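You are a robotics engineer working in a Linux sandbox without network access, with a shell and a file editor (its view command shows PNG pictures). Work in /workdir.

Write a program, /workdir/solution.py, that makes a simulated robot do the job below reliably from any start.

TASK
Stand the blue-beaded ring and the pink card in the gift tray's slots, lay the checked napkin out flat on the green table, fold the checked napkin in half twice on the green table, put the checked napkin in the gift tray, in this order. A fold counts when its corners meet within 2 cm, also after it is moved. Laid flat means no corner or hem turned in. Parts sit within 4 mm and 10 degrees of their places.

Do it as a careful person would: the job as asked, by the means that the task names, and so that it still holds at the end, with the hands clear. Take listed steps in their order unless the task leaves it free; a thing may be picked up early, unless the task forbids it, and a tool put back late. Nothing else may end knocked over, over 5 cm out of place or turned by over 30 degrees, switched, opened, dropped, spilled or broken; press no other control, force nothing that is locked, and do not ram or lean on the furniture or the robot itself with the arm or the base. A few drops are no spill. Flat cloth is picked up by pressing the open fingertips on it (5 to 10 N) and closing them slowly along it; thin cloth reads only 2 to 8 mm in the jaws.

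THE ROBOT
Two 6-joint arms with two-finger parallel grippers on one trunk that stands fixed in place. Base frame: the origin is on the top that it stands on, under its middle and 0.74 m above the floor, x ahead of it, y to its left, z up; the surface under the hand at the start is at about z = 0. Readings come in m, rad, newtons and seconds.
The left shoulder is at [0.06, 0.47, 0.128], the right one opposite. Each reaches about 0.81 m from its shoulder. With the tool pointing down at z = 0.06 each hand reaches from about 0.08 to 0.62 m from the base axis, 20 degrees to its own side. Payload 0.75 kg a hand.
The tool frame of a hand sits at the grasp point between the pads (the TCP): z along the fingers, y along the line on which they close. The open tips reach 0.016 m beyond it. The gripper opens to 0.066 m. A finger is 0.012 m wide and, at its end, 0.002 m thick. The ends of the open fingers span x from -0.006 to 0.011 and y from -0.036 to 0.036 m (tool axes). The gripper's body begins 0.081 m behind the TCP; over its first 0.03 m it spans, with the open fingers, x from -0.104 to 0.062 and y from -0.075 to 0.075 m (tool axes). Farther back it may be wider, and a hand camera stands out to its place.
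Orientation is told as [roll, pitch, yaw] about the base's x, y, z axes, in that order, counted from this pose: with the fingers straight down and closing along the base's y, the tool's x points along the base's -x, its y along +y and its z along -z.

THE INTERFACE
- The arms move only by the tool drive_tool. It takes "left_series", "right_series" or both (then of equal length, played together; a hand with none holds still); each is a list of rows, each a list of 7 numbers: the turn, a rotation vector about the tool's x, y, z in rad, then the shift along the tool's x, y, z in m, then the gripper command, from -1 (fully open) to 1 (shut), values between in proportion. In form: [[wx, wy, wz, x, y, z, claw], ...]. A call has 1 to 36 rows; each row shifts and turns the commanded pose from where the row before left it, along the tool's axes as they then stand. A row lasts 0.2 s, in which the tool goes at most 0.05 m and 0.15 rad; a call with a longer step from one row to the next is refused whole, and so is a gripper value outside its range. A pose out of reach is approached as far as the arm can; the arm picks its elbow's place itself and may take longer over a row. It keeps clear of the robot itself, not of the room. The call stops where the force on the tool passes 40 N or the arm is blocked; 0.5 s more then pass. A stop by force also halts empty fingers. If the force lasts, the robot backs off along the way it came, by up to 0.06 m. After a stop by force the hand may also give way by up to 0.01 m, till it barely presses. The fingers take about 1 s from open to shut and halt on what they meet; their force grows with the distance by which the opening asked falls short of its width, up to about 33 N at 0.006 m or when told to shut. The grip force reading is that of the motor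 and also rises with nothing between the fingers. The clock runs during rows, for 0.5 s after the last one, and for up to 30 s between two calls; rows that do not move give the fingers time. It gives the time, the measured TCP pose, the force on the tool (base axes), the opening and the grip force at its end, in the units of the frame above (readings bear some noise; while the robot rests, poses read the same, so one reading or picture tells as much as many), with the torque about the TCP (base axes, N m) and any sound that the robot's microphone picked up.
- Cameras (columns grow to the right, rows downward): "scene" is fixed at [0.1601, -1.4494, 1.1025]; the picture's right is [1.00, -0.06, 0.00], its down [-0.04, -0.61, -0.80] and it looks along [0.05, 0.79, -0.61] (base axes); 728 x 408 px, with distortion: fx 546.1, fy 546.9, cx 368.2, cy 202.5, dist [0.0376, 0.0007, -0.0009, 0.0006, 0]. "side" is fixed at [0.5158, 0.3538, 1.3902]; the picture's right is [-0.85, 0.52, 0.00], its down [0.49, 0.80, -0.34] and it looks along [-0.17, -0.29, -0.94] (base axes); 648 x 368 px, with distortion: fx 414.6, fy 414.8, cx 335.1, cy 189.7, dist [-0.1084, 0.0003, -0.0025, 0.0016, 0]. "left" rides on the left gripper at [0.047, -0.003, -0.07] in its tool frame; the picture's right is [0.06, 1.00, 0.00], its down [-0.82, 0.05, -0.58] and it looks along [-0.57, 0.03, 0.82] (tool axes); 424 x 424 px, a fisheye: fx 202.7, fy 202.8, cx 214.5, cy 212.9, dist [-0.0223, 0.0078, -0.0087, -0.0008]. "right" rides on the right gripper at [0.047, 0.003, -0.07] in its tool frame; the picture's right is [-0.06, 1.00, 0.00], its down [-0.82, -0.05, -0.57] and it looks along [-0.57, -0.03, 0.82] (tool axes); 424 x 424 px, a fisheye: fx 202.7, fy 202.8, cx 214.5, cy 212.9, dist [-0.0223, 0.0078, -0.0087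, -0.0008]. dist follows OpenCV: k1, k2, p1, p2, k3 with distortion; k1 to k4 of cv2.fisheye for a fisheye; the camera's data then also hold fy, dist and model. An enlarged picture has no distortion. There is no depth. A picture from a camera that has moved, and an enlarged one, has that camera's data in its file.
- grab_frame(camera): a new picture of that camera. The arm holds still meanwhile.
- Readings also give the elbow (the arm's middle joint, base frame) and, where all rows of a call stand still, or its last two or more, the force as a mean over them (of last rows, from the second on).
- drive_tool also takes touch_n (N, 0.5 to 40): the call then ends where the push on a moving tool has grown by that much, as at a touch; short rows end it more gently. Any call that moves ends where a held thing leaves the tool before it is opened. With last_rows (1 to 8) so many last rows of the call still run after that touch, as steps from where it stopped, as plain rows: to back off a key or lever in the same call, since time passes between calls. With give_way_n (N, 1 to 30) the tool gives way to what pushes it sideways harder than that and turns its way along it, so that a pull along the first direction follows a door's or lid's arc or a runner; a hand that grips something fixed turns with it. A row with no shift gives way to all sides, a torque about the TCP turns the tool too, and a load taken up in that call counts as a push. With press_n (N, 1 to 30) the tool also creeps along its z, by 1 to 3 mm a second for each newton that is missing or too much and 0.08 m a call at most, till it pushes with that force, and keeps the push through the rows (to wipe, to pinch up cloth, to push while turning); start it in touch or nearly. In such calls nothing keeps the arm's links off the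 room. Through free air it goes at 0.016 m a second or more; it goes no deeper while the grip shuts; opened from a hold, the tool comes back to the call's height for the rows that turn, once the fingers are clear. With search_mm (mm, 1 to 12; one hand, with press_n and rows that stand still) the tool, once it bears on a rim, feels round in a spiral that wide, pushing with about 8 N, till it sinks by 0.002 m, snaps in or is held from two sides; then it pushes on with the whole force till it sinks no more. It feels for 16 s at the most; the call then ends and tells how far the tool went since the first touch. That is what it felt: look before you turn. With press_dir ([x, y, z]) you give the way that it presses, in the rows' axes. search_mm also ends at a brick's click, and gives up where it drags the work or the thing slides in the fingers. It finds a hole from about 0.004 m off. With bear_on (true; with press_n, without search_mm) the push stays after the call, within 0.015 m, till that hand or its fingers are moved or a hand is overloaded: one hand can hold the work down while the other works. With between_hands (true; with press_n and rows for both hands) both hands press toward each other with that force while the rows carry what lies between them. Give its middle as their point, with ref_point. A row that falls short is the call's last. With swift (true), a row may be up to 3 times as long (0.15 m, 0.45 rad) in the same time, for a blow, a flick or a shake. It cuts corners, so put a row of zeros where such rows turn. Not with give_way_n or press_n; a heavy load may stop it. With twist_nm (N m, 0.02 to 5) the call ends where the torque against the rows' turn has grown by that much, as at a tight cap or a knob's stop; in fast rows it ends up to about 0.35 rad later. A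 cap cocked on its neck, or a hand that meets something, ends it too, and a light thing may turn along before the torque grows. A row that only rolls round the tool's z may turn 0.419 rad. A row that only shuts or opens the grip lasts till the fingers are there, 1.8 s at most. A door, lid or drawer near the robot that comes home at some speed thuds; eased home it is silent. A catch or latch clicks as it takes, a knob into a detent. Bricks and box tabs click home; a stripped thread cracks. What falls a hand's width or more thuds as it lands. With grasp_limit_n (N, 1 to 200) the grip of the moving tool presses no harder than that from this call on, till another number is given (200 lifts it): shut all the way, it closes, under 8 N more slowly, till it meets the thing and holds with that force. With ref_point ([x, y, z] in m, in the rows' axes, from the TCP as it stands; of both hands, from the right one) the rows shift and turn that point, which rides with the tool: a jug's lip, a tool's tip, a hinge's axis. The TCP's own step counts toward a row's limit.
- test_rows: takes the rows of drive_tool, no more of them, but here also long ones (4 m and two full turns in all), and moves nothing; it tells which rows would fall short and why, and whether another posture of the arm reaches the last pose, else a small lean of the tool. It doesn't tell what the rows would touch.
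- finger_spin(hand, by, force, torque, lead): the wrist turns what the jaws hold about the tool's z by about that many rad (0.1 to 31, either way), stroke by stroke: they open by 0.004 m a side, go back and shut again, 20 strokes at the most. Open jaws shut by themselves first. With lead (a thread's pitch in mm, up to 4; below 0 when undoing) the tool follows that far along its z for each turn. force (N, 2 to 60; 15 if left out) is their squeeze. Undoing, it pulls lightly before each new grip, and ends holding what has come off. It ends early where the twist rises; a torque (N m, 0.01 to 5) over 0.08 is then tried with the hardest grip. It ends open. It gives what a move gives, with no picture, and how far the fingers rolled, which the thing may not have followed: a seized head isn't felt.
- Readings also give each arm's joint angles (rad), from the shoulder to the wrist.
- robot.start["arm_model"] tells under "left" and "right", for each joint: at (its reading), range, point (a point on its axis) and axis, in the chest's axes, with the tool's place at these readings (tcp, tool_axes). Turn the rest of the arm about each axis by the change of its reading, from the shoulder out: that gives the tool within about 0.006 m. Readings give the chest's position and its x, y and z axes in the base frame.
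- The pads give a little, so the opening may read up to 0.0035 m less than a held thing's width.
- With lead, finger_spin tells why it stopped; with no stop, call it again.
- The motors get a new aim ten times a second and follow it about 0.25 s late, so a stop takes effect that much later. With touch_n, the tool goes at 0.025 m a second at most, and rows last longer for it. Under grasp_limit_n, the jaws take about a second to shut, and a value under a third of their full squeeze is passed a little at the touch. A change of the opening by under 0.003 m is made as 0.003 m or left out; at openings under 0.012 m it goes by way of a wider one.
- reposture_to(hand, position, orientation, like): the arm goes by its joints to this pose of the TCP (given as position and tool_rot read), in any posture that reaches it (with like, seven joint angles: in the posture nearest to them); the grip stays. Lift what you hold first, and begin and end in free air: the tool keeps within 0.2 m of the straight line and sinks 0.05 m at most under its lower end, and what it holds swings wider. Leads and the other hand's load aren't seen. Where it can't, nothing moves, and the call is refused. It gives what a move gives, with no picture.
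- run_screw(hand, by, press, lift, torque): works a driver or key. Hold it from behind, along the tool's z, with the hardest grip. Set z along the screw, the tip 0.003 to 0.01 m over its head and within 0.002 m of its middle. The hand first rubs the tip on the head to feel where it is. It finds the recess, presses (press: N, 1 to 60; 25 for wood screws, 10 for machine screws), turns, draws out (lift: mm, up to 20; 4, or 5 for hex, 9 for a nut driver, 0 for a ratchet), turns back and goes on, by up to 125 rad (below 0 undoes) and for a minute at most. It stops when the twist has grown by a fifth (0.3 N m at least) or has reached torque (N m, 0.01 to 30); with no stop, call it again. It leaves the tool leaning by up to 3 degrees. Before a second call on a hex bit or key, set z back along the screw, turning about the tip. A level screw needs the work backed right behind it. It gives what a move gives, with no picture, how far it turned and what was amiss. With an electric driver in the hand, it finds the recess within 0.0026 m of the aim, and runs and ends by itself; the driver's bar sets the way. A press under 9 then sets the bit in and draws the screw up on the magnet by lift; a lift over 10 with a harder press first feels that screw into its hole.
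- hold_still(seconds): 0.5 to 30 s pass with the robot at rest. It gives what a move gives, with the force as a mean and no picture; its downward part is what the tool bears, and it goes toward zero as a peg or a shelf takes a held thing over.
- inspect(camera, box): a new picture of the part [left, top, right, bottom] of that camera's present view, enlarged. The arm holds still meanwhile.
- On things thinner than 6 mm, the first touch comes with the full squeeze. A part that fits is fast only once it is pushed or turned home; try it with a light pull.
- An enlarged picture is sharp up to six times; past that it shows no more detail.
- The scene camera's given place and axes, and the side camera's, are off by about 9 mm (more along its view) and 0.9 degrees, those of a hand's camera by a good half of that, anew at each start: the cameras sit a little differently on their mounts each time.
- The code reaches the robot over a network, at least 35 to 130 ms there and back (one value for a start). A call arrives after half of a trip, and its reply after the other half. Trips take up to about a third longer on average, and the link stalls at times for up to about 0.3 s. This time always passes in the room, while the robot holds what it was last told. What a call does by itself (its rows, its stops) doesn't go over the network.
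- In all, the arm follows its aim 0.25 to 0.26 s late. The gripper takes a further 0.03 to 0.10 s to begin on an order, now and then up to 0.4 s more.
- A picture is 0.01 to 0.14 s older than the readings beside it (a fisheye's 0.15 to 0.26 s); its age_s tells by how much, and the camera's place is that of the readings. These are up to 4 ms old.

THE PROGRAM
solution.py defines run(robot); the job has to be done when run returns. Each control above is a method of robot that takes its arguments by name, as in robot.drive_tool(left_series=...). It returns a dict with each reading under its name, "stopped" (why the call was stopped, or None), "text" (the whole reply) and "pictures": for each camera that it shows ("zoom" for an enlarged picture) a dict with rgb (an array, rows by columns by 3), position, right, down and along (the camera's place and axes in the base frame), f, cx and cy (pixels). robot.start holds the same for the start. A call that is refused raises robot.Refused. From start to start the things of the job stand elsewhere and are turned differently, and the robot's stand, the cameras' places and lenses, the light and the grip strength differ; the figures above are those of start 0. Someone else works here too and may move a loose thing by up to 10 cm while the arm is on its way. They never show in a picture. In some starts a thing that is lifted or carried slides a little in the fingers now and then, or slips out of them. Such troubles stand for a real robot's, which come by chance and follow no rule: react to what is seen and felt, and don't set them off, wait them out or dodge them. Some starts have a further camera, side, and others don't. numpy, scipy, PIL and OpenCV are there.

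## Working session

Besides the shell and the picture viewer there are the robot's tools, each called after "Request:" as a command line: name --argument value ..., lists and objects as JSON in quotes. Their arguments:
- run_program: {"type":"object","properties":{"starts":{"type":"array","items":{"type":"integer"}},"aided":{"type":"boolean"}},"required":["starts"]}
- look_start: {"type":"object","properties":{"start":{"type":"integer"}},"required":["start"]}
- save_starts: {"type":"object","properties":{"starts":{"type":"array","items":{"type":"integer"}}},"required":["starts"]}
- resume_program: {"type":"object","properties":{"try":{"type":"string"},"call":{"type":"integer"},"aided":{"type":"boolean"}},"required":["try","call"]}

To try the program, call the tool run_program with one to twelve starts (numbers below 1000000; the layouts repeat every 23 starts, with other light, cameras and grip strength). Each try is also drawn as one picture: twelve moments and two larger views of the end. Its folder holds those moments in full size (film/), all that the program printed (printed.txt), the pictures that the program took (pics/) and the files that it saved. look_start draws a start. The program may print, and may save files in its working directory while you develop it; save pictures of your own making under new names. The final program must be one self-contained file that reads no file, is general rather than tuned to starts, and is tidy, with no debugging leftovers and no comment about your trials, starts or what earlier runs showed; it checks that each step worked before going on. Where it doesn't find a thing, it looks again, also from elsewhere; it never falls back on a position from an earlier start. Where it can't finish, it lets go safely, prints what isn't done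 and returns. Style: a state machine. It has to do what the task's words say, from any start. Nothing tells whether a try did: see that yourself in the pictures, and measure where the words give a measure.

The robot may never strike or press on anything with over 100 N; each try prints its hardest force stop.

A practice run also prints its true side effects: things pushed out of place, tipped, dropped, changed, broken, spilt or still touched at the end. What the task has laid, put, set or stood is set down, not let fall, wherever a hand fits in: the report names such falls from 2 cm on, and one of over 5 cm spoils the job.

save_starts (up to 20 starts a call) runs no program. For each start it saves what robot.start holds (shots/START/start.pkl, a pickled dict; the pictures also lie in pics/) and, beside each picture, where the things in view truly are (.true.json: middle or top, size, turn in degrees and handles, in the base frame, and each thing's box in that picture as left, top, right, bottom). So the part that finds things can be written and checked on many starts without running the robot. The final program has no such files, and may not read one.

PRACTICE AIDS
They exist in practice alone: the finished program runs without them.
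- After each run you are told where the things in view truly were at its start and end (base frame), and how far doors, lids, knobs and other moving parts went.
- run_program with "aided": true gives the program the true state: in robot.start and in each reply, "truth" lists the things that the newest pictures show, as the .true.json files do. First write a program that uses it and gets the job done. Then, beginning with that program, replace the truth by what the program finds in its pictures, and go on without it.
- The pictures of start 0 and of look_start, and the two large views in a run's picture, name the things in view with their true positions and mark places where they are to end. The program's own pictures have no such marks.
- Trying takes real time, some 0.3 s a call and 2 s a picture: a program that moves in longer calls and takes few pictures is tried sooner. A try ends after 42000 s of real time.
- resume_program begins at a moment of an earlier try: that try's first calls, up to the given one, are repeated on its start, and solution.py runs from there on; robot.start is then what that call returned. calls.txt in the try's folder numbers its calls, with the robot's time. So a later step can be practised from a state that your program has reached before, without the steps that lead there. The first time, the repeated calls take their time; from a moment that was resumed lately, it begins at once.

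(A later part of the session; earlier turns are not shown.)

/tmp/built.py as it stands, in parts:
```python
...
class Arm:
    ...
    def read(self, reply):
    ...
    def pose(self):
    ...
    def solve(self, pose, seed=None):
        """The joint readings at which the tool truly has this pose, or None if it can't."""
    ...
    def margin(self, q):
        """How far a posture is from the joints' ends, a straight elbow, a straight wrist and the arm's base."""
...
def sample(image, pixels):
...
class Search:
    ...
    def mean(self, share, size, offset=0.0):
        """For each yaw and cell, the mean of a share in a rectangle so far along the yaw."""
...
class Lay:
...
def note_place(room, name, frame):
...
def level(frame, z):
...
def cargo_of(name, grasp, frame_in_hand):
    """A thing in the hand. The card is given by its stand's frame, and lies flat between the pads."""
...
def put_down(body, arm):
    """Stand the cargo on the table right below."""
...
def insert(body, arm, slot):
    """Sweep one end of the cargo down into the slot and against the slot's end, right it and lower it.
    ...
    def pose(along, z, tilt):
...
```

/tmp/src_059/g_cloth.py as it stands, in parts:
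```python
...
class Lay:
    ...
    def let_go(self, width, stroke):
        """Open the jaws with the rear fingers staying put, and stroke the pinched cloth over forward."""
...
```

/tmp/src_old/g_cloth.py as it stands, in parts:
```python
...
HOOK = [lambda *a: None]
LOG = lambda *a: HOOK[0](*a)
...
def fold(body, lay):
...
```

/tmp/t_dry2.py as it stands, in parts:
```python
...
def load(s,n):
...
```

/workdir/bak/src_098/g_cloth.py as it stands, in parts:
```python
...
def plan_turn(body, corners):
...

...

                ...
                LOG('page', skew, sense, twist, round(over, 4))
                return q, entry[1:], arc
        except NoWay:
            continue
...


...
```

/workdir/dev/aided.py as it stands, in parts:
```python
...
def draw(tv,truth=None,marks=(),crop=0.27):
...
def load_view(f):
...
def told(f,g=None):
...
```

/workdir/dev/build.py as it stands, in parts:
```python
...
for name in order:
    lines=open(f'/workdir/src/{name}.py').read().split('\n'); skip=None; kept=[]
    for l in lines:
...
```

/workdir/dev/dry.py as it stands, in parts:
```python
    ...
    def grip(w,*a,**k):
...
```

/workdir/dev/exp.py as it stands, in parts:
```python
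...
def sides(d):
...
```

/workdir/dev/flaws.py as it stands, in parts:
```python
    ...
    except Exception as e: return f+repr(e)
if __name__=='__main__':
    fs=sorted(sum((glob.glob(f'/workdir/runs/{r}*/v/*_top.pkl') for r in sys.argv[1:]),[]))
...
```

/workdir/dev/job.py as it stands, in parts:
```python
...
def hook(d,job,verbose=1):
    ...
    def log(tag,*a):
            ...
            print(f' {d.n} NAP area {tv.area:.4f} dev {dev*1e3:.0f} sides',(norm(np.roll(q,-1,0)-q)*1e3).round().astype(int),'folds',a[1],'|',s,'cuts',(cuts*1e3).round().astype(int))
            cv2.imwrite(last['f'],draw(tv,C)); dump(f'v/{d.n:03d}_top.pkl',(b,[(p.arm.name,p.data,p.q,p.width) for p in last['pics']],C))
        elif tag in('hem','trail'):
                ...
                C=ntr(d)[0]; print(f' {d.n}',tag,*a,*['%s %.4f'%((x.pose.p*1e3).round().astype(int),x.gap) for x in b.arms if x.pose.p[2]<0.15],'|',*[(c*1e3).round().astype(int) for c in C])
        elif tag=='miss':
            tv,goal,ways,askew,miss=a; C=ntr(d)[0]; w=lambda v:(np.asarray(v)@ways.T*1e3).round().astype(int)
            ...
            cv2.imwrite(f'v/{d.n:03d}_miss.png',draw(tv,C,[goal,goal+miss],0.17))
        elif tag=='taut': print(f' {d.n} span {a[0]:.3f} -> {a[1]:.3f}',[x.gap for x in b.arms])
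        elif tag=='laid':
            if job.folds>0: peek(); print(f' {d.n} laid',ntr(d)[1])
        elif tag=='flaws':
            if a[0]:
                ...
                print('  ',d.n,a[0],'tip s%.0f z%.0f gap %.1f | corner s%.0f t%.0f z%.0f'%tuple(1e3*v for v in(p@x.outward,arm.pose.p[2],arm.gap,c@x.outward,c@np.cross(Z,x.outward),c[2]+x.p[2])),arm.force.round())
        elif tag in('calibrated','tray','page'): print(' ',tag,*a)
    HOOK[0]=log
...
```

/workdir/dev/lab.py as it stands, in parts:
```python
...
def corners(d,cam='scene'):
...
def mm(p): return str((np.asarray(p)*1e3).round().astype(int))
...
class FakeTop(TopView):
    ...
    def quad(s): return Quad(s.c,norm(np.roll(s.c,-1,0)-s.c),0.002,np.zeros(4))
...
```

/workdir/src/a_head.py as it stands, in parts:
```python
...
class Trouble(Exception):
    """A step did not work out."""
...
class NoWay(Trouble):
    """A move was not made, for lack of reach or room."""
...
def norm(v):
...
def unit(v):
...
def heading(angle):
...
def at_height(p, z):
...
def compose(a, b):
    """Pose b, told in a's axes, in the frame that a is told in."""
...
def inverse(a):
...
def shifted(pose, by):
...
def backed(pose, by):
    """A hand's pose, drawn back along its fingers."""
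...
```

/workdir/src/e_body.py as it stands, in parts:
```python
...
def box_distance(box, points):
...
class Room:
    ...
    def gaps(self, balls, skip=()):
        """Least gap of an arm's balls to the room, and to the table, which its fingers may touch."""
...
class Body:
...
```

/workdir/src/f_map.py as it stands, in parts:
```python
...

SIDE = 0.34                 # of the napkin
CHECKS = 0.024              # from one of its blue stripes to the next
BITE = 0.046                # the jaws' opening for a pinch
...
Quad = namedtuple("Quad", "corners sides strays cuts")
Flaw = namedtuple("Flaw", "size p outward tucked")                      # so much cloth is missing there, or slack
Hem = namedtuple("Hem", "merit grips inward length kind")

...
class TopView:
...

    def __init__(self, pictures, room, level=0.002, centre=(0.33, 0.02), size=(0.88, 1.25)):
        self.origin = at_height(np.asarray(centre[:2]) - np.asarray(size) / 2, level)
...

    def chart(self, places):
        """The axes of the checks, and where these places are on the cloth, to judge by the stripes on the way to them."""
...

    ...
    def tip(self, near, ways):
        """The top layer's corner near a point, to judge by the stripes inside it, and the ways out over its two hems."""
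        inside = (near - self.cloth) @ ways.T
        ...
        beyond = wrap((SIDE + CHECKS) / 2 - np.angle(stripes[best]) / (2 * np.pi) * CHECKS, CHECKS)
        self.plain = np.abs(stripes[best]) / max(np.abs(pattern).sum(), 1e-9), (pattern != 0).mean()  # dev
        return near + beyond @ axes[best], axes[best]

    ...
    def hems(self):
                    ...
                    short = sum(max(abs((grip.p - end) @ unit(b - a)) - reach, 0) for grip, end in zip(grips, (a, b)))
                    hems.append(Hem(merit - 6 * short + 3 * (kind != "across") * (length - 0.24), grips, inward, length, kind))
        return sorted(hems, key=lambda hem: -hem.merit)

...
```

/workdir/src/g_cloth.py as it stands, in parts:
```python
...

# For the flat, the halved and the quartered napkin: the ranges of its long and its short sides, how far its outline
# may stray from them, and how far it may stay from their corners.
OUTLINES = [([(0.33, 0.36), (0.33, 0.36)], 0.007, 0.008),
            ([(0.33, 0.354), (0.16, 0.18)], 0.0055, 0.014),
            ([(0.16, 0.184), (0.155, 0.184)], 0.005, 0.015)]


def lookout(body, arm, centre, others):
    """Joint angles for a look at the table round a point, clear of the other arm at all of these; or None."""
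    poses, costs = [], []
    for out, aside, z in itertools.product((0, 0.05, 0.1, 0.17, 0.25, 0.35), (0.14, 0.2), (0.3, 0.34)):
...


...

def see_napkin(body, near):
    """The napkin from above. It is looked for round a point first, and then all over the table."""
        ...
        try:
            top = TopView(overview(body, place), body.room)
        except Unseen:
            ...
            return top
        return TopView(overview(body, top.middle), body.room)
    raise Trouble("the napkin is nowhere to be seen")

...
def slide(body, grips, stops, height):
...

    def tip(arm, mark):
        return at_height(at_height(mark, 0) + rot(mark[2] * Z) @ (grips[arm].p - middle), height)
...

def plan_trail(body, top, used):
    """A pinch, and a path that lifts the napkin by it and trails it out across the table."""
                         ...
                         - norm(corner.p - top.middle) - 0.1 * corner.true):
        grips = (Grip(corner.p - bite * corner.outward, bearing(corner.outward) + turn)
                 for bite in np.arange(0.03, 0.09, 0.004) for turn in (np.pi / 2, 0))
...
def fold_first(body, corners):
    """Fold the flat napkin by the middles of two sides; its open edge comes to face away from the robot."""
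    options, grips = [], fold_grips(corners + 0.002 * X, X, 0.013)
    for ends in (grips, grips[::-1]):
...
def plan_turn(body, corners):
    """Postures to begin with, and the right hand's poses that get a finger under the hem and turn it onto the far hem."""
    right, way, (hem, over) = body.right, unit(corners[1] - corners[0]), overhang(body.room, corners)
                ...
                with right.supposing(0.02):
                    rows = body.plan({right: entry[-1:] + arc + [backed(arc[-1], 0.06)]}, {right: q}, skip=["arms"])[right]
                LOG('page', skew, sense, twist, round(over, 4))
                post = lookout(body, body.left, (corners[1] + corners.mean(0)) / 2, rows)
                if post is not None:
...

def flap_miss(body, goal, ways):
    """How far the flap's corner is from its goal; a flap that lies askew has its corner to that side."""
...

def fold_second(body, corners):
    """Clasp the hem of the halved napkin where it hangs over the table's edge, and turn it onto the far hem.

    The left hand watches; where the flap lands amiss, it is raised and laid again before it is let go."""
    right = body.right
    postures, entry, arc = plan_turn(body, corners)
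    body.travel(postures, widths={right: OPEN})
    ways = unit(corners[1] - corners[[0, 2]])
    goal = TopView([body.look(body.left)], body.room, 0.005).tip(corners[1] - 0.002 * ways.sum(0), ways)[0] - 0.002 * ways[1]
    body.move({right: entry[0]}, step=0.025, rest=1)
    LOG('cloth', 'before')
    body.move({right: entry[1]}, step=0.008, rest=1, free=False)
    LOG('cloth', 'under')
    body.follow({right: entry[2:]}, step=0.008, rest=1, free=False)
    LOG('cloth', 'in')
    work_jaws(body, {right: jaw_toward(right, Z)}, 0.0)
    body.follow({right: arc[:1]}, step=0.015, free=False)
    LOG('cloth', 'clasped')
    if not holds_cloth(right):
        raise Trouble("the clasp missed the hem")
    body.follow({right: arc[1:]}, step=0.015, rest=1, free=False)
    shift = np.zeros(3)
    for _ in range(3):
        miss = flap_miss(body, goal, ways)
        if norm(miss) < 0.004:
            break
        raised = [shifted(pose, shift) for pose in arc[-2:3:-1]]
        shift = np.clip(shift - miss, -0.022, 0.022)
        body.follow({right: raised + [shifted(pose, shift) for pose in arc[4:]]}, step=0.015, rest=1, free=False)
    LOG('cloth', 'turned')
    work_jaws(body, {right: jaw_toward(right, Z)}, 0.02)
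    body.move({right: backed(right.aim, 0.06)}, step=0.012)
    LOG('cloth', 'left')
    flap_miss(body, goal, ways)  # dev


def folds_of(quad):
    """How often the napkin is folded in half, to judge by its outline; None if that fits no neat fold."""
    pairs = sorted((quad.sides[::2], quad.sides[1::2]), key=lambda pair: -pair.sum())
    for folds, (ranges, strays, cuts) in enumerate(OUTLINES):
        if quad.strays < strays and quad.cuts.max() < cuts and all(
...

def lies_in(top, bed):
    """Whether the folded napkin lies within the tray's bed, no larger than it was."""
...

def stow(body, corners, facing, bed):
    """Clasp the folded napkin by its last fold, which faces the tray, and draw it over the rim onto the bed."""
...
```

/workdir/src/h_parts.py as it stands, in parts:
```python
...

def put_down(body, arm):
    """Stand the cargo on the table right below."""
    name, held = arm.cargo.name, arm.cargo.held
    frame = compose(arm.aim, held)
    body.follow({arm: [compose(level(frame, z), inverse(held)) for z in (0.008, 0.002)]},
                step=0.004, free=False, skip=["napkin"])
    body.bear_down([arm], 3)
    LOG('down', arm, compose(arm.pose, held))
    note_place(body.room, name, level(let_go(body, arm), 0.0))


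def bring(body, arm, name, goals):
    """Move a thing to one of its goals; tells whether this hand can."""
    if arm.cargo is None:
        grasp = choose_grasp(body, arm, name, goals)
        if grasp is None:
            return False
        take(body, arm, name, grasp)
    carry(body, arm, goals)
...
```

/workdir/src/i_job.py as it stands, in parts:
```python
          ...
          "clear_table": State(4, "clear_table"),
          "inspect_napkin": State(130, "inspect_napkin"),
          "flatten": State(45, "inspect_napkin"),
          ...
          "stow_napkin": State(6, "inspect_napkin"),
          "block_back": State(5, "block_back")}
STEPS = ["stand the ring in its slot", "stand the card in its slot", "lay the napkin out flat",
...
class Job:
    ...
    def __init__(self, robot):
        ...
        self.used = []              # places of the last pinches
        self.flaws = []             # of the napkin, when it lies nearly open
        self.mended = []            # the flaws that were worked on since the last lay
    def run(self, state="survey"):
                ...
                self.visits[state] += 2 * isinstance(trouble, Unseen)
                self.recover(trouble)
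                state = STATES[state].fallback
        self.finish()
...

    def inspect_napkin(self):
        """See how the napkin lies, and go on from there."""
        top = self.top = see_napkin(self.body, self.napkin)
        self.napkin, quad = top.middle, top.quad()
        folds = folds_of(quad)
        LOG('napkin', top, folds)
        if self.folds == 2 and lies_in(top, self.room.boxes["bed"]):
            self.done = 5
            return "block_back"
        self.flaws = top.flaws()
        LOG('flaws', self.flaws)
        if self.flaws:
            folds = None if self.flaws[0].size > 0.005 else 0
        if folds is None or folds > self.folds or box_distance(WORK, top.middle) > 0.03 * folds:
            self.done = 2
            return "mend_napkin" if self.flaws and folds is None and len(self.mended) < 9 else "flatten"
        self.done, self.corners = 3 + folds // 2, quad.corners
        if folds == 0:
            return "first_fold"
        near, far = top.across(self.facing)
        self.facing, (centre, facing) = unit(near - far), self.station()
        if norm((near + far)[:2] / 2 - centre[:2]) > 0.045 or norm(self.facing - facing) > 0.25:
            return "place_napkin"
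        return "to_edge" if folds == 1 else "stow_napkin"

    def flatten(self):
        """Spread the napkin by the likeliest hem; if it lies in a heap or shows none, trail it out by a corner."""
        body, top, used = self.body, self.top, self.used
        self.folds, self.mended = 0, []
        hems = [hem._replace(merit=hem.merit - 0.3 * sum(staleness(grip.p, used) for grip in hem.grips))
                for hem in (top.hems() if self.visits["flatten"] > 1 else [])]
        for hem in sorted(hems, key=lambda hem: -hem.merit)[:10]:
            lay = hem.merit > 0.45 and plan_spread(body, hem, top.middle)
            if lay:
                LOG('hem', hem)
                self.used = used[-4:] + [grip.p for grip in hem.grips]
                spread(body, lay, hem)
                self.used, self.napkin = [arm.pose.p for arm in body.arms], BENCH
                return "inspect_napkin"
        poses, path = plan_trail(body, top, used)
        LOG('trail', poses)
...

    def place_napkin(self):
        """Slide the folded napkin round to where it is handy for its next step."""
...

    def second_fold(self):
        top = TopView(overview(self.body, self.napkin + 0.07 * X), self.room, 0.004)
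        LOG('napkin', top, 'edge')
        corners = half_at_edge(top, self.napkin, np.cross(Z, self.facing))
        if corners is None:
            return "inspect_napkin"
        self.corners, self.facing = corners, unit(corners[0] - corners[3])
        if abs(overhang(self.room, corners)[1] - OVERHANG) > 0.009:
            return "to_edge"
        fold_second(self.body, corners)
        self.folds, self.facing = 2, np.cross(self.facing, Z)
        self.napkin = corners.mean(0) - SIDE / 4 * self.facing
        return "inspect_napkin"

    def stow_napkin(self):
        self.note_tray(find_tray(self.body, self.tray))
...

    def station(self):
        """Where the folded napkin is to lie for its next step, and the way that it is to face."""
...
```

```bash
cd /workdir && cat > /tmp/t81.py <<'E'
import sys; sys.path[:0]=['/workdir/dev','/workdir/src']
from job import *
import glob
for f in sorted(glob.glob('/workdir/runs/090_start81/v/*_fit.pkl')):
    b,name,an,data,q,w,f0,fr,T=pickle.load(open(f,'rb')); arm=getattr(b,an)
    if not arm.cargo or name!='stand' or fr.p[1]<0.3: continue
    b.room.boxes.pop("mast's foot",None)
    arm.cargo=cargo_of(name,arm.cargo.grasp,compose(inverse(arm.pose),fr)); held=arm.cargo.held; frame=compose(arm.aim,held)
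    print(f[-12:],told(frame),'home',told(b.room.homes['stand']),'margin %.3f'%arm.margin(arm.goal),arm.goal.round(2),'clear %.4f'%b.clearance({arm:arm.goal},skip=['napkin']))
    out=unit(at_height(frame.p-arm.shoulder,0))
    for lev in(1,0):
      for by in(0,0.006,0.012,0.02):
        P=[compose(level(shifted(frame,by*out),z),inverse(held)) if lev else shifted(arm.aim,by*out+(z-frame.p[2])*Z) for z in(0.008,0.002)]
        try: b.plan({arm:P},{arm:arm.goal},0.004,['napkin']); r='ok'
        except NoWay as e:
            q=arm.solve(P[-1],arm.goal); r='no '+('ik' if q is None else str(b.gaps({arm:q},['napkin']).round(4)))
        print('   ',lev,by,r)
E
python /tmp/t81.py
```

```text
/129_fit.pkl [207.3 426.    7.3] [  6.3  -5.  104.4] home [202.3 443.3   0. ] [  0.    0.  107.3] margin 0.090 [ 0.65 -0.17  2.55 -0.22  1.09 -0.4 ] clear 0.0213
    1 0 no ik
    1 0.006 ok
    1 0.012 ok
    1 0.02 ok
    0 0 ok
    0 0.006 ok
    0 0.012 ok
    0 0.02 ok
/153_fit.pkl [208.7 424.5  10.7] [  8.7  -7.2 104.4] home [202.3 443.3   0. ] [  0.    0.  107.3] margin 0.017 [ 0.61 -0.23  2.59 -0.2   1.03 -0.44] clear 0.0230
    1 0 no ik
    1 0.006 no ik
    1 0.012 ok
    1 0.02 ok
    0 0 no ik
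    0 0.006 ok
    0 0.012 ok
    0 0.02 ok
/177_fit.pkl [211.6 436.4  13. ] [  0.5  -0.3 107.4] home [202.3 443.3   0. ] [  0.    0.  107.3] margin 0.175 [ 0.46 -0.34  2.62 -0.05  0.91 -0.66] clear 0.0228
    1 0 no ik
    1 0.006 ok
    1 0.012 ok
    1 0.02 ok
    0 0 no ik
    0 0.006 ok
    0 0.012 ok
    0 0.02 ok
/201_fit.pkl [209.2 424.1   8.6] [  6.3  -5.4 105.1] home [202.3 443.3   0. ] [  0.    0.  107.3] margin 0.018 [ 0.6  -0.23  2.58 -0.19  1.03 -0.46] clear 0.0229
    1 0 no ik
    1 0.006 ok
    1 0.012 ok
    1 0.02 ok
    0 0 ok
    0 0.006 ok
    0 0.012 ok
    0 0.02 ok
/226_fit.pkl [206.2 431.   10.9] [  5.   -2.6 105. ] home [202.3 443.3   0. ] [  0.    0.  107.3] margin 0.006 [ 0.59 -0.25  2.58 -0.18  1.05 -0.48] clear 0.0195
    1 0 no ik
    1 0.006 ok
    1 0.012 ok
    1 0.02 ok
    0 0 ok
    0 0.006 ok
    0 0.012 ok
    0 0.02 ok
```

```bash
cd /workdir && cat > dev/ed.py <<'E'
def sub(path,old,new,count=1):
    s=open(path).read(); assert old in s,(path,old); open(path,'w').write(s.replace(old,new,count))
def cut(path,start,end,new=''):
    s=open(path).read(); i=s.index(start); j=s.index(end,i) if end else len(s); open(path,'w').write(s[:i]+new+s[j:])
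f,g,h,j,e=['/workdir/src/'+n+'.py' for n in('f_map','g_cloth','h_parts','i_job','e_body')]
E
python - <<'E'
import sys; sys.path.insert(0,'/workdir/dev')
from ed import *
cut(h,'def put_down','def bring','''def put_down(body, arm):
    """Stand the cargo on the table right below, or a little farther out if the arm can't fold up so far."""
    name, held = arm.cargo.name, arm.cargo.held
    frame = compose(arm.aim, held)
    outward = unit(at_height(frame.p - arm.shoulder, 0))
    for by in (0.0, 0.006, 0.012, -0.008, 0.02):
        try:
            body.follow({arm: [compose(level(shifted(frame, by * outward), z), inverse(held)) for z in (0.008, 0.002)]},
                        step=0.004, free=False, skip=["napkin"])
        except NoWay:
            continue
        body.bear_down([arm], 3)
        LOG('down', arm, compose(arm.pose, held))
        return note_place(body.room, name, level(let_go(body, arm), 0.0))
    raise NoWay(f"the {name} can't be set down there")


''')
# vision
sub(f,'Flaw = namedtuple("Flaw", "size p outward tucked")                      # so much cloth is missing there, or slack\n','')
cut(f,'    def chart(','    def tip(','''    def stripes(self, axis):
        """For each cell a number whose angle, when it is averaged with its neighbours, tells where the stripes cross an axis."""
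        waves = np.zeros(self.mask.shape, complex)
        waves[self.mask] = self.pattern[self.mask] * np.exp(-2j * np.pi * (self.cloth - self.middle) @ axis / CHECKS)
        return waves

    def axes(self):
        angle = self.grain(self.middle, 0.12)[0]
        return np.array([heading(angle), heading(angle + np.pi / 2)])

    def chart(self):
        """Where each point of the outline is on the cloth, from its middle, to judge by the stripes on the way there."""
        axes, rays = self.axes(), self.cells(np.linspace(self.middle, self.outline, 120, axis=1))
        ahead = [np.unwrap(np.angle(sample(blur(self.stripes(axis), 3.5), rays)))[:, -1] for axis in axes]
        chart = (self.outline - self.middle) @ axes.T + np.transpose(ahead) / (2 * np.pi) * CHECKS
        chart, middles = ndimage.median_filter(chart, (7, 1), mode="wrap"), CHECKS * np.arange(-2.5, 3)
        short = SIDE / 2 - np.abs(chart[..., None] - middles)
        return chart - middles[((np.abs(short) < 0.003).sum(0) - (short < -0.006).sum(0)).argmax(1)]

    def flaw(self):
        """The most cloth that is turned in at a corner or along a hem of the open napkin, or half of what is slack across it."""
        chart, flaws = self.chart(), []
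        for mark in itertools.product((-1, -0.7, 0, 0.7, 1), repeat=2):
            way, mark = np.trunc(mark), SIDE / 2 * np.array(mark)
            if way.any():
                i, j = (norm(chart - end).argmin() for end in (mark, mark - SIDE * way))
                slack = norm(chart[i] - chart[j]) - norm(self.outline[i] - self.outline[j])
                missing = norm(mark - chart[i]) - 0.004 * way.all()
                flaws.append(missing if missing > 0.003 else 0.5 * slack)
        self.marks = flaws  # dev
        return max(flaws)

    def evenness(self):
        """For each point of the cloth, how well its checks carry on those around: about 0.7 where one layer lies smooth."""
        fits = []
        for axis in self.axes():
            near, around = (blur(self.stripes(axis), width)[self.mask] for width in (4, 16))
            fits.append((near * np.exp(-1j * np.angle(around))).real)
        return np.minimum(*fits) / blur(self.mask, 4)[self.mask] / np.abs(self.pattern[self.mask]).mean()

''')
sub(f,'        self.plain = np.abs(stripes[best]) / max(np.abs(pattern).sum(), 1e-9), (pattern != 0).mean()  # dev\n','')
sub(f,'to judge by the stripes inside it, and the ways out over its two hems."""','to judge by the stripes inside it; the ways lead out over its two hems."""')
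sub(f,'return near + beyond @ axes[best], axes[best]','return near + beyond @ axes[best]')
# cloth
cut(g,'# For the flat, the halved','def lookout','''# For the flat, the halved and the quartered napkin: the ranges of its long and its short sides, how far its outline
# may stray from them, and how far it may stay from their corners.
OUTLINES = [([(0.325, 0.36), (0.325, 0.36)], 0.012, 0.022),
            ([(0.322, 0.36), (0.158, 0.181)], 0.0075, 0.017),
            ([(0.16, 0.186), (0.155, 0.186)], 0.006, 0.017)]
FLAW = 0.005                # the most cloth that may be missing from the outline of a flat napkin
FLAP_MISS = 0.011           # the most that the topmost corner of a quartered one may be off the outline's


''')
sub(g,'def see_napkin(body, near):','def see_napkin(body, near, level):')
sub(g,'TopView(overview(body, place), body.room)','TopView(overview(body, place), body.room, level)')
sub(g,'TopView(overview(body, top.middle), body.room)','TopView(overview(body, top.middle), body.room, level)')
cut(g,'def plan_trail','        grips = (Grip(corner.p - bite','''def plan_trail(body, top, used, closed):
    """A pinch, and a path that lifts the napkin by it and trails it out across the table.

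    A folded napkin falls open only if it is taken at its closed side."""
    lines = {arm: trail_lines(body, arm) for arm in body.arms}
    for corner in sorted(top.corners(), key=lambda corner: 0.15 * staleness(corner.p - 0.04 * corner.outward, used)
                         - norm(corner.p - top.middle) - 0.1 * corner.true - 2 * corner.p @ closed):
''')
sub(g,'corners + 0.002 * X, X, 0.013','corners + 0.0035 * X, X, 0.013')
sub(g,'''    """Postures to begin with, and the right hand's poses that get''','''    """Joint angles to begin with, and the right hand's poses that get''')
sub(g,'''rows = body.plan({right: entry[-1:] + arc + [backed(arc[-1], 0.06)]}, {right: q}, skip=["arms"])[right]''','''body.plan({right: entry[-1:] + arc + [backed(arc[-1], 0.06)]}, {right: q}, skip=["arms"])''')
cut(g,'                post = lookout(body, body.left','        except NoWay','                return q, entry[1:], arc\n')
cut(g,'def flap_miss','def fold_second')
cut(g,'def fold_second','def lies_in','''def fold_second(body, corners):
    """Clasp the hem of the halved napkin where it hangs over the table's edge, and turn it onto the far hem."""
    right = body.right
    q, entry, arc = plan_turn(body, corners)
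    body.travel(body.alone(right, q), widths={right: OPEN})
    body.move({right: entry[0]}, step=0.025, rest=1)
    body.move({right: entry[1]}, step=0.008, rest=1, free=False)
    body.follow({right: entry[2:]}, step=0.008, rest=1, free=False)
    work_jaws(body, {right: jaw_toward(right, Z)}, 0.0)
    body.follow({right: arc[:1]}, step=0.015, free=False)
    LOG('cloth', 'clasped')
    if not holds_cloth(right):
        raise Trouble("the clasp missed the hem")
    body.follow({right: arc[1:]}, step=0.015, rest=1, free=False)
    LOG('cloth', 'turned')
    work_jaws(body, {right: jaw_toward(right, Z)}, 0.02)
    body.move({right: backed(right.aim, 0.06)}, step=0.012)


def folds_of(quad):
    """How often the napkin is folded in half, to judge by its outline; None if that fits no neat fold."""
    pairs = sorted((quad.sides[::2], quad.sides[1::2]), key=lambda pair: -pair.sum())
    for folds, (ranges, strays, cuts) in enumerate(OUTLINES):
        if quad.strays < strays and quad.cuts.max() < cuts and all(
                low < pair.min() and pair.max() < high for pair, (low, high) in zip(pairs, ranges)):
            return folds
    return None


def flap_is_home(top, corners, closed, tolerance):
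    """Whether the top layer of the quartered napkin lies smooth, with its corner on the open corner of the outline."""
    k = np.argmin(corners @ closed)
    ways = unit(corners[k] - corners[[k - 1, k - 3]])
    tip, even = top.tip(corners[k] - 0.003 * ways.sum(0), ways), top.evenness()
    inner = top.depth[top.mask] > 0.006
    at_tip = norm(top.cloth - tip + 0.02 * ways.sum(0)) < 0.015
    LOG('flap', (tip - corners[k]) @ ways.T, np.mean(even[inner] < 0.2), even[at_tip].mean())
    return norm(tip - corners[k]) < tolerance and np.mean(even[inner] < 0.2) < 0.12 and even[at_tip].mean() > 0.2


''')
E
grep -n "lies_in" -A6 src/g_cloth.py | head -20; python - <<'E'
import sys; sys.path[:0]=['/workdir/dev','/workdir/src']
from lab import *
import warnings; warnings.simplefilter('ignore')
for r in pickle.load(open('/tmp/idx.pkl','rb')):
    if r[0]=='quarter':
        b,pics,C=load_view(r[2]); b.room.boxes.pop("mast's foot",None); top=TopView(pics,b.room,0.007); q=top.quad()
        if q.strays>0.013: continue
        HOOK[0]=lambda t,a,b,c: print(r[1],r[5],'tray' if lies_in(top,bed) else '',mm(q.sides),mm([q.strays,q.cuts.max()]),folds_of(q),mm(a),'%.3f %.2f'%(b,c),end=' '); bed=b.room.boxes['bed']
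        print(flap_is_home(top,q.corners,top.middle-np.median(C,0),FLAP_MISS))
E
```

```text
636:def lies_in(top, bed):
637-    """Whether the folded napkin lies within the tray's bed, no larger than it was."""
638-    size = cv2.minAreaRect(top.outline[:, :2].astype(np.float32))[1]
639-    inside = box_distance(bed._replace(top=1.0), top.outline).max() < 0.004 and top.hidden < 0.12
640-    return inside and 0.15 < min(size) and max(size) < 0.19
641-
642-
087/61/326 17  [181 169 185 171] [ 1 11] 2 [-13  -3] 0.055 0.61 False
087/61/337 18  [180 176 173 178] [2 9] 2 [-13   4] 0.094 0.60 False
087/61/359 37 tray [170 175 184 169] [12 17] None [ 5 -5] 0.099 0.25 True
088/61/323 14  [180 173 177 175] [1 5] 2 [-14  -5] 0.048 0.50 False
088/61/334 16  [176 175 170 178] [3 3] 2 [-14  -1] 0.000 0.54 False
088/61/364 27 tray [174 167 170 163] [ 4 11] 2 [-1  5] 0.003 0.25 True
089/61/323 15  [179 174 179 172] [1 6] 2 [-4 -2] 0.001 0.49 True
089/61/334 16  [177 174 177 174] [2 6] 2 [-5  1] 0.012 0.28 True
089/61/351 15  [176 168 180 175] [2 5] 2 [-6  0] 0.007 0.36 True
089/61/380 6 tray [164 162 165 169] [2 7] 2 [1 1] 0.004 0.27 True
090/72/448 28  [179 176 182 173] [3 7] 2 [-12  -2] 0.064 -0.03 False
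090/72/459 28  [176 173 178 175] [2 5] 2 [-13   2] 0.049 0.30 False
090/72/488 21 tray [159 160 170 174] [ 4 16] None [-10  -2] 0.057 0.19 False
090/73/315 11  [177 171 184 173] [ 2 16] 2 [0 2] 0.004 0.66 True
090/73/326 11  [171 172 174 178] [ 2 13] 2 [-2  2] 0.002 0.57 True
090/73/355 13 tray [164 165 165 173] [4 9] 2 [1 4] 0.000 0.34 True
090/74/433 32  [175 173 164 171] [2 7] 2 [7 1] 0.211 0.20 False
090/74/444 30  [174 174 175 173] [2 6] 2 [7 4] 0.187 0.21 False
090/74/474 31 tray [164 159 174 175] [5 8] 2 [0 2] 0.063 0.25 True
090/75/437 43  [178 170 175 172] [ 8 10] None [ -5 -13] 0.173 0.26 False
090/75/452 48  [178 209 169 169] [ 5 36] None [ 2 -9] 0.215 0.02 False
092/61/339 24  [178 170 177 188] [ 3 28] None [1 1] 0.084 0.48 True
093/61/333 23  [179 172 180 174] [5 5] 2 [ -2 -11] 0.026 0.37 False
094/61/351 55  [185 191 180 210] [10 12] None [ 2 -8] 0.043 0.44 True
095/84/164 25  [180 172 174 172] [5 6] 2 [ -9 -15] 0.014 0.55 False
099/95/141 7  [173 171 175 173] [2 6] 2 [-5 -5] 0.202 0.62 False
099/95/152 7  [175 174 173 173] [1 7] 2 [-4 -1] 0.167 0.69 False
099/95/176 18 tray [165 162 165 161] [2 5] 2 [-5  3] 0.246 0.30 False
099/98/224 None  [180 177 174 171] [4 7] 2 [  8 -13] 0.190 0.40 False
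099/98/236 None  [173 174 180 173] [3 6] 2 [ 6 -5] 0.215 0.71 False
099/98/260 None tray [165 163 170 177] [ 4 13] 2 [  2 -11] 0.153 0.25 False
```

```bash
cd /workdir && python - <<'E'
import sys; sys.path.insert(0,'/workdir/dev')
from ed import *
sub(g,'even[at_tip].mean() > 0.2','even[at_tip].mean() > 0.15')
cut(g,'def lies_in','def stow','''def lies_in(top, quad, bed):
    """Whether the quartered napkin lies square within the tray's bed, on which its white hems don't show."""
    inside = box_distance(bed._replace(top=1.0), top.outline).max() < 0.004 and top.hidden < 0.12
    return inside and quad.strays < 0.008 and quad.cuts.max() < 0.018 and 0.15 < quad.sides.min() and quad.sides.max() < 0.182


''')
sub(f,'''hems.append(Hem(merit - 6 * short + 3 * (kind != "across") * (length - 0.24), grips, inward, length, kind))''',
 '''neat = (kind == "hem") * (3 * (length - 0.24) + 0.4 * (length > 0.3))
                    hems.append(Hem(merit - 6 * short + neat, grips, inward, length, kind))''')
cut(j,'          "inspect_napkin": State','          "block_back"','''          "inspect_napkin": State(120, "inspect_napkin"),
          "flatten": State(36, "inspect_napkin"),
          "first_fold": State(12, "inspect_napkin"),
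          "place_napkin": State(30, "inspect_napkin"),
          "to_edge": State(16, "inspect_napkin"),
          "second_fold": State(30, "second_fold"),
          "stow_napkin": State(10, "inspect_napkin"),
''')
cut(j,'        self.flaws = []','    def run','''        self.stalls = 0             # lays in a row that found it less than half open
        self.setbacks = 0           # troubles since it was last spread or folded

''')
sub(j,'''                self.recover(trouble)
''','''                self.setbacks += 1
                self.recover(trouble)
''')
cut(j,'    def inspect_napkin','    def place_napkin','''    def inspect_napkin(self):
        """See how the napkin lies, and go on from there. Unless it lies neatly, it is spread anew."""
        top = self.top = see_napkin(self.body, self.napkin, LAYER * (1 + 1.25 * self.folds))
        self.napkin, quad = top.middle, top.quad()
        folds = folds_of(quad)
        LOG('napkin', top, folds)
        if self.folds == 2 and lies_in(top, quad, self.room.boxes["bed"]):
            self.done = 5 if flap_is_home(top, quad.corners, self.closed(), FLAP_MISS + 0.003) else 2
            return "block_back" if self.done == 5 else "flatten"
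        if (folds is None or folds > self.folds or self.setbacks > 3 or box_distance(WORK, top.middle) > 0.03 * folds
                or (folds == 0 and top.flaw() > FLAW)
                or (folds == 2 and not flap_is_home(top, quad.corners, self.closed(), FLAP_MISS))):
            self.done = 2
            return "flatten"
        if (folds, self.folds) == (1, 2):
            self.facing = np.cross(Z, self.facing)
        self.done, self.folds, self.corners = 3 + folds // 2, folds, quad.corners
        if folds == 0:
            return "first_fold"
        near, far = top.across(self.facing)
        self.facing, (centre, facing) = unit(near - far), self.station()
        if max(norm(((near + far) / 2 - centre)[:2]) / 0.045, norm(self.facing - facing) / 0.25) > (0.4 if self.setbacks == 2 else 1):
            return "place_napkin"
        return "to_edge" if folds == 1 else "stow_napkin"

    def flatten(self):
        """Spread the napkin by the likeliest hem; if it is heaped or folded, or shows no hem, trail it out by a corner."""
        body, top, used, closed = self.body, self.top, self.used, self.closed()
        self.stalls = (self.stalls + 1) * (top.area < 0.6 * SIDE ** 2)
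        hems = [] if self.folds or self.stalls > 3 or self.visits["flatten"] == 1 else top.hems()
        hems = [hem._replace(merit=hem.merit - 0.3 * sum(staleness(grip.p, used) for grip in hem.grips)) for hem in hems]
        for hem in sorted(hems, key=lambda hem: -hem.merit)[:10]:
            lay = hem.merit > 0.45 and plan_spread(body, hem, top.middle)
            if lay:
                LOG('hem', hem)
                self.used = used[-4:] + [grip.p for grip in hem.grips]
                spread(body, lay, hem)
                self.used, self.napkin, self.setbacks = [arm.pose.p for arm in body.arms], BENCH, 0
                return "inspect_napkin"
        poses, path = plan_trail(body, top, used, closed)
        LOG('trail', poses)
        self.used = used[-4:] + [pose.p for pose in poses.values()]
        pinch(body, poses)
        self.napkin, self.folds = BENCH, 0
        body.follow(path, step=0.033, free=False, skip=["bed"])
        release(body, list(poses))
        self.used, self.stalls, self.setbacks = [], 0, 0
        return "inspect_napkin"

    def first_fold(self):
        fold_first(self.body, self.corners)
        self.folds, self.facing, self.napkin, self.setbacks = 1, X, BENCH, 0
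        return "inspect_napkin"

''')
cut(j,'    def second_fold','    def stow_napkin','''    def second_fold(self):
        top = TopView(overview(self.body, self.napkin + 0.07 * X), self.room, 2 * LAYER) if self.setbacks < 4 else None
        top and LOG('napkin', top, 'edge')  # dev
        corners = top and half_at_edge(top, self.napkin, np.cross(Z, self.facing))
        if corners is None:
            return "inspect_napkin"
        self.corners, self.facing = corners, unit(corners[0] - corners[3])
        if abs(overhang(self.room, corners)[1] - OVERHANG) > 0.009:
            return "to_edge"
        fold_second(self.body, corners)
        self.folds, self.facing, self.setbacks = 2, np.cross(self.facing, Z), 0
        self.napkin = corners.mean(0) - SIDE / 4 * self.facing
        return "inspect_napkin"

''')
sub(j,'''    def station(self):''','''    def closed(self):
        """The way from the folded napkin's loose corners to its folds."""
        return (0 * X, -self.facing, self.facing - np.cross(Z, self.facing))[self.folds]

    def station(self):''')
sub(f,'SIDE = 0.34                 # of the napkin\n','SIDE, LAYER = 0.34, 0.002   # of the napkin\n')
sub(f,'level=0.002,','level=LAYER,')
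sub(j,"self.flaws = top.flaws()","",0) if 0 else None
# dev hooks
d='/workdir/dev/job.py'
cut(d,"        elif tag=='miss':","        elif tag=='taut'","        elif tag=='flap': print('     flap tip',(a[0]*1e3).round(),'bad %.3f at %.2f'%a[1:])\n")
cut(d,"        elif tag=='flaws':","        elif tag in('calibrated'","")
sub(d,"            cv2.imwrite(last['f'],draw(tv,C)); dump","            if tv.area>0.1: print('     flaw %.1f'%(tv.flaw()*1e3),'corners',np.round(np.array(tv.marks)[[0,4,11,15]]*1e3),'z',None if C is None else (C[:,2]*1e3).round())\n            cv2.imwrite(last['f'],draw(tv,C)); dump")
E
python - <<'E'
import itertools, numpy as np
m=[x for x in itertools.product((-1,-0.7,0,0.7,1),repeat=2) if np.trunc(x).any()]; print(len(m),[i for i,x in enumerate(m) if np.trunc(x).all()])
E
cat > /tmp/fg.py <<'E'
import sys; sys.path[:0]=['/workdir/dev','/workdir/src']
from lab import *
def one(row):
    kind,name,f,o,tz,w=row
    try:
        b,pics,C=load_view(f); b.room.boxes.pop("mast's foot",None)
        top=TopView(pics,b.room); q=top.quad(); fl=top.flaw(); D=np.sort(norm(C[:,None]-C),1)
        return fl,'%s flaw %.1f g%s open %.2f sides %s diag %s z %s  %s dev %.0f cut %.0f'%(name,fl*1e3,folds_of(q),o,mm(D[:,1:3].min()),mm(D[:,3].min()),mm(C[:,2].max()),mm(q.sides),q.strays*1e3,q.cuts.max()*1e3)
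    except Exception as e: return 1,name+repr(e)
if __name__=='__main__':
    from multiprocessing import Pool
    rows=[r for r in pickle.load(open('/tmp/idx.pkl','rb')) if r[0]=='flat']
    with Pool(2) as p:
        for n,s in sorted(p.map(one,rows))[:62]: print(s)
E
timeout 500 python /tmp/fg.py; cat dev/dry.sh dev/dry.py dev/harness.py; python dev/build.py /tmp/sol.py
```

```text
16 [0, 4, 11, 15]
090/71/460 flaw -0.9 g0 open 0.99 sides 334 diag 478 z 7  [345 344 344 350] dev 3 cut 7
090/70/521 flaw -0.6 g0 open 1.00 sides 334 diag 478 z 15  [349 343 342 344] dev 3 cut 7
090/72/390 flaw -0.6 g0 open 0.99 sides 336 diag 478 z 10  [344 345 349 344] dev 2 cut 6
090/73/259 flaw -0.3 g0 open 0.99 sides 335 diag 482 z 1  [345 342 345 347] dev 4 cut 6
090/80/548 flaw 0.2 g0 open 1.00 sides 336 diag 483 z 9  [343 347 347 344] dev 4 cut 6
077/58/302 flaw 0.4 g0 open 1.00 sides 332 diag 479 z 7  [344 348 342 344] dev 6 cut 7
095/94/176 flaw 0.4 g0 open 1.00 sides 340 diag 477 z 13  [347 347 346 343] dev 3 cut 6
090/78/215 flaw 0.5 g0 open 0.98 sides 341 diag 485 z 1  [344 346 339 344] dev 2 cut 5
090/80/381 flaw 0.9 g0 open 0.98 sides 333 diag 473 z 15  [345 341 345 343] dev 3 cut 5
077/59/284 flaw 1.3 g0 open 0.98 sides 338 diag 479 z 9  [338 343 342 339] dev 5 cut 8
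077/59/292 flaw 1.4 g0 open 0.98 sides 338 diag 479 z 9  [339 343 341 338] dev 5 cut 7
090/71/416 flaw 1.7 g0 open 0.98 sides 334 diag 472 z 9  [343 344 336 345] dev 3 cut 8
095/94/155 flaw 2.6 g0 open 0.99 sides 328 diag 466 z 23  [342 342 348 347] dev 3 cut 8
095/84/108 flaw 2.6 g0 open 0.99 sides 340 diag 475 z 7  [337 346 346 344] dev 3 cut 6
077/69/459 flaw 2.7 g0 open 1.00 sides 335 diag 473 z 5  [346 342 343 343] dev 5 cut 9
090/70/262 flaw 2.8 g0 open 0.99 sides 334 diag 475 z 1  [343 343 342 346] dev 4 cut 7
090/73/437 flaw 3.0 g0 open 1.00 sides 334 diag 477 z 3  [345 345 343 348] dev 3 cut 9
077/61/266 flaw 3.1 g0 open 0.99 sides 339 diag 482 z 13  [348 350 346 344] dev 3 cut 7
090/76/388 flaw 3.3 g0 open 0.99 sides 329 diag 468 z 9  [343 342 342 345] dev 9 cut 10
090/78/513 flaw 4.1 g0 open 0.98 sides 332 diag 463 z 12  [338 338 339 344] dev 3 cut 7
099/95/87 flaw 4.4 g0 open 0.97 sides 335 diag 477 z 2  [334 337 344 342] dev 3 cut 4
099/98/162 flaw 4.9 g0 open 0.96 sides 336 diag 472 z 8  [347 332 337 338] dev 6 cut 7
099/83/161 flaw 5.0 g0 open 0.95 sides 333 diag 470 z 7  [335 349 332 346] dev 6 cut 7
102/94/103 flaw 5.1 g0 open 0.95 sides 316 diag 467 z 18  [337 329 341 348] dev 6 cut 11
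090/75/381 flaw 5.2 g0 open 0.98 sides 336 diag 470 z 12  [347 345 343 347] dev 3 cut 7
099/94/174 flaw 5.4 g0 open 0.96 sides 320 diag 470 z 4  [333 339 343 338] dev 4 cut 7
090/74/375 flaw 5.5 g0 open 0.98 sides 333 diag 465 z 10  [345 338 339 345] dev 5 cut 6
103/79/119 flaw 5.5 g0 open 0.99 sides 331 diag 476 z 18  [332 338 344 347] dev 5 cut 9
077/65/316 flaw 6.4 gNone open 0.94 sides 329 diag 477 z 1  [290 345 353 326] dev 52 cut 11
090/79/461 flaw 6.6 g0 open 0.98 sides 331 diag 470 z 13  [337 343 344 345] dev 3 cut 11
090/80/479 flaw 6.8 g0 open 0.98 sides 330 diag 469 z 19  [348 344 342 336] dev 3 cut 9
090/78/385 flaw 6.9 g0 open 0.97 sides 326 diag 465 z 7  [336 332 339 337] dev 6 cut 13
090/80/357 flaw 7.0 g0 open 0.97 sides 329 diag 463 z 19  [344 337 342 347] dev 3 cut 9
090/72/341 flaw 7.4 g0 open 1.00 sides 334 diag 472 z 12  [341 347 347 346] dev 3 cut 10
090/79/482 flaw 7.6 g0 open 1.00 sides 332 diag 473 z 13  [345 343 340 348] dev 3 cut 11
090/80/522 flaw 8.1 g0 open 0.98 sides 331 diag 477 z 9  [349 343 336 343] dev 4 cut 10
090/73/456 flaw 8.1 gNone open 0.96 sides 311 diag 467 z 1  [345 322 338 353] dev 5 cut 11
090/79/436 flaw 8.1 g0 open 0.99 sides 333 diag 460 z 13  [341 341 345 342] dev 7 cut 10
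099/83/151 flaw 8.2 gNone open 0.94 sides 328 diag 470 z 6  [331 329 348 331] dev 33 cut 7
077/69/394 flaw 8.4 g0 open 0.99 sides 332 diag 467 z 17  [345 342 346 345] dev 3 cut 12
090/76/434 flaw 9.3 g0 open 0.99 sides 326 diag 465 z 13  [340 343 348 345] dev 3 cut 12
077/69/370 flaw 9.3 g0 open 0.99 sides 330 diag 463 z 16  [344 341 347 346] dev 3 cut 12
090/79/345 flaw 10.7 g0 open 0.98 sides 319 diag 444 z 17  [342 350 338 337] dev 4 cut 16
077/63/405 flaw 10.8 gNone open 0.94 sides 312 diag 469 z 8  [351 344 311 323] dev 31 cut 7
090/70/414 flaw 11.2 g0 open 0.99 sides 317 diag 457 z 3  [345 338 342 347] dev 3 cut 14
077/63/430 flaw 11.3 gNone open 0.96 sides 319 diag 451 z 9  [303 346 353 324] dev 45 cut 17
090/75/251 flaw 11.4 g0 open 0.99 sides 326 diag 446 z 11  [343 347 341 343] dev 3 cut 14
090/76/341 flaw 11.5 g0 open 0.99 sides 325 diag 456 z 1  [345 343 345 342] dev 4 cut 11
090/76/295 flaw 11.6 g0 open 0.99 sides 323 diag 455 z 1  [343 344 343 343] dev 4 cut 14
090/72/279 flaw 11.6 g0 open 1.00 sides 323 diag 466 z 4  [350 344 342 346] dev 3 cut 13
095/98/123 flaw 11.6 g0 open 0.99 sides 319 diag 454 z 5  [340 341 343 346] dev 3 cut 17
090/78/410 flaw 11.7 g0 open 0.98 sides 323 diag 459 z 12  [341 339 342 334] dev 4 cut 15
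090/79/524 flaw 11.8 g0 open 0.99 sides 324 diag 453 z 5  [341 344 336 341] dev 5 cut 15
090/76/497 flaw 11.8 g0 open 1.00 sides 328 diag 459 z 1  [348 343 344 346] dev 3 cut 13
077/59/473 flaw 11.8 g0 open 0.99 sides 319 diag 433 z 9  [345 341 344 346] dev 3 cut 16
077/63/506 flaw 11.9 gNone open 0.94 sides 319 diag 449 z 11  [349 367 328 276] dev 48 cut 22
090/72/256 flaw 11.9 g0 open 0.98 sides 327 diag 460 z 4  [344 347 343 344] dev 3 cut 13
077/62/371 flaw 12.0 g0 open 0.97 sides 307 diag 456 z 6  [342 347 340 333] dev 8 cut 11
077/69/288 flaw 12.1 g0 open 0.96 sides 310 diag 450 z 3  [339 328 345 348] dev 5 cut 20
103/95/115 flaw 12.1 g0 open 0.97 sides 304 diag 450 z 2  [335 341 340 344] dev 5 cut 19
090/74/306 flaw 12.2 g0 open 0.99 sides 315 diag 451 z 7  [346 348 342 336] dev 4 cut 14
090/74/332 flaw 12.4 g0 open 1.00 sides 321 diag 456 z 10  [345 341 347 349] dev 3 cut 15
#!/bin/bash
cd /workdir/dev; export OMP_NUM_THREADS=1 OPENBLAS_NUM_THREADS=1
echo "$@" | tr ' ' '\n' | xargs -P2 -I{} sh -c 'python dry.py {} 2>&1 | grep -v "CHECK\|^\[" | cut -c1-330 | tr "\n" " " | sed "s/\(end [0-9]*\).*/\1/; s/=== start//"; echo' | grep . | sort -n
"""kinematic dry run of the rigid part of the job"""
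import sys,os; sys.path[:0]=['/workdir','/workdir/dev','/workdir/src']
from fake import *
from job import *
import h_parts,f_things
def dry(k):
    robot=Fake(k); d=Dev(robot); job=Job(d); b=robot.body=job.body; room=b.room
    for a in b.arms: b.synchronise(a)
    survey(b,0)
    T=d.truth; t=T['green table_top']['top']; room.table=np.array([0,0.745,t[1]+0.62,0.08,0.62-t[1]]); job.note_tray(np.r_[T['gift tray']['centre'][:2],0])
    for n in('ring','full stand','block'):
        t=T[NAMES[n]]; note_place(room,n,Pose(at_height(t['centre'],0),rot(np.radians(t['yaw'])*Z)))
    c=np.array(T['checked napkin']['corners']); (x,y),size,ang=cv2.minAreaRect(c[:,:2].astype(np.float32)); room.boxes['napkin']=Box(np.array([x,y,0]),np.radians(ang),size,0.08)
    def veer(b,n,p):
        R=room.frames['stand'].R; sh=p-room.homes['stand'].p; note_place(room,n,Pose(p,rot(0.15*np.sign(np.cross(sh,p-b.left.shoulder)[2])*Z)@R))
    h_parts.refine=lambda p,f,*a,**k:(f,1.0); i_job.find=lambda *a:None; h_parts.find=veer; i_job.find_tray=lambda b,t:t
    g=b.grip
    def grip(w,*a,**k):
        g(w,*a,**k)
        for arm,v in w.items(): arm.gap={0.042:0.0513,0.015:0.03,0.021:0.036,0:0.0003,0.002:0.016}.get(round(v,3),v) if not k else v
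    b.grip=grip; b.bear_down=lambda *a:None
    def log(tag,*a):
        if tag=='state': print(a[0][:2],end=' ')
        if tag=='gripped': print('%s%.0f'%(a[0].name[0],np.degrees(np.arccos(min(1,-a[0].pose.R[2,2])))),end=' ')
        if tag=='trouble':
            import traceback; print('   at','<'.join(f'{f.name}:{f.lineno}' for f in traceback.extract_tb(a[0].__traceback__)[:0:-1]))
    HOOK[0]=log
    def skip(): job.done=5; return 'block_back'
    job.inspect_napkin=skip
    for s in STATES: STATES[s]=STATES[s]._replace(visits=3)
    t0=time.time(); job.run('ring')
    print({n:int(1e3*norm(room.frames[n].p-h.p)) for n,h in room.homes.items() if n!='ring'},'t',int(robot.t),'cpu',int(time.time()-t0))
for k in map(int,sys.argv[1:]):
    print('=== start',k); dry(k)
import sys,os,time,pickle,glob
sys.path.insert(0,'/workdir/src')
import numpy as np
np.set_printoptions(precision=4,suppress=True,linewidth=200)
class Dev:
    """logs calls; keeps the newest truth"""
    def __init__(s,robot,base=0):
        s._r=robot; s.start=robot.start; s.Refused=robot.Refused; s.n=base; s.truth={}; s.body=None; s.moves=[]; s.t=robot.start.get('t',0); s.t0=time.time()
        s._truth(robot.start)
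    def _truth(s,r):
        for t in r.get('truth') or []: s.truth[t['name']+('_top' if 'top' in t else '')]=t
    def __getattr__(s,name):
        f=getattr(s._r,name)
        def call(**k):
            r=f(**k); s.n+=1; s._truth(r); s.t=r.get('t',s.t)
            if 'text' in r and name not in('grab_frame','inspect'):
                std=('t','position','tool_rot','force','moment','grip_width','gripper_force','joint angles','elbow','chest position','chest axes','mean force','stops so far','hardest press of base, trunk or arm so far')
                ex=[l for l in r['text'].split('\n') if l and l.split(':')[0].replace('left_','').replace('right_','') not in std and 'joints allow' not in l]
                if ex: print('   !!',s.n,ex)
            return r
        return call
    def save(s,name,obj):
        b=s.body; b.robot=None
        pickle.dump((s.n,s.start,s.truth,b,obj),open(name+'.pkl','wb')); b.robot=s
        print('CHECKPOINT',name,'call',s.n,'t',s.t,'real',round(time.time()-s.t0))
def begin(robot):
    sys.stdout=open('out.txt','w',buffering=1)
    return Dev(robot)
def resume(robot,path):
    d=begin(robot); d.n,d.start,T,d.body,obj=pickle.load(open(path,'rb')); d.truth={**T,**d.truth}; d.body.robot=d
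    return d,d.body,obj
def film(d,tag,cams=('side','scene'),at=None,half=0.25):
    import cv2
    from cam import Cam
    for c in cams:
        if c not in d.start['pictures']: continue
        C=Cam(d.start['pictures'][c]); at=np.array([0.35,0.05,0.1] if at is None else at); u=C.proj(at); h=C.f[0]*half/np.linalg.norm(at-C.p); H,W=C.rgb.shape[:2]
        box=[int(max(0,u[0]-h*1.2)),int(max(0,u[1]-h)),int(min(W,u[0]+h*1.2)),int(min(H,u[1]+h))]
        im=d.inspect(camera=c,box=box)['pictures']['zoom']['rgb']
        os.makedirs('v',exist_ok=True); cv2.imwrite(f'v/{d.n:03d}_{tag}_{c}.png',im[...,::-1])
def keep(d,tag,pic):
    import cv2
    os.makedirs('v',exist_ok=True); cv2.imwrite(f'v/{d.n:03d}_{tag}_{pic.arm.name}.png',pic.data['rgb'][...,::-1])
unused: []
2964 lines
```

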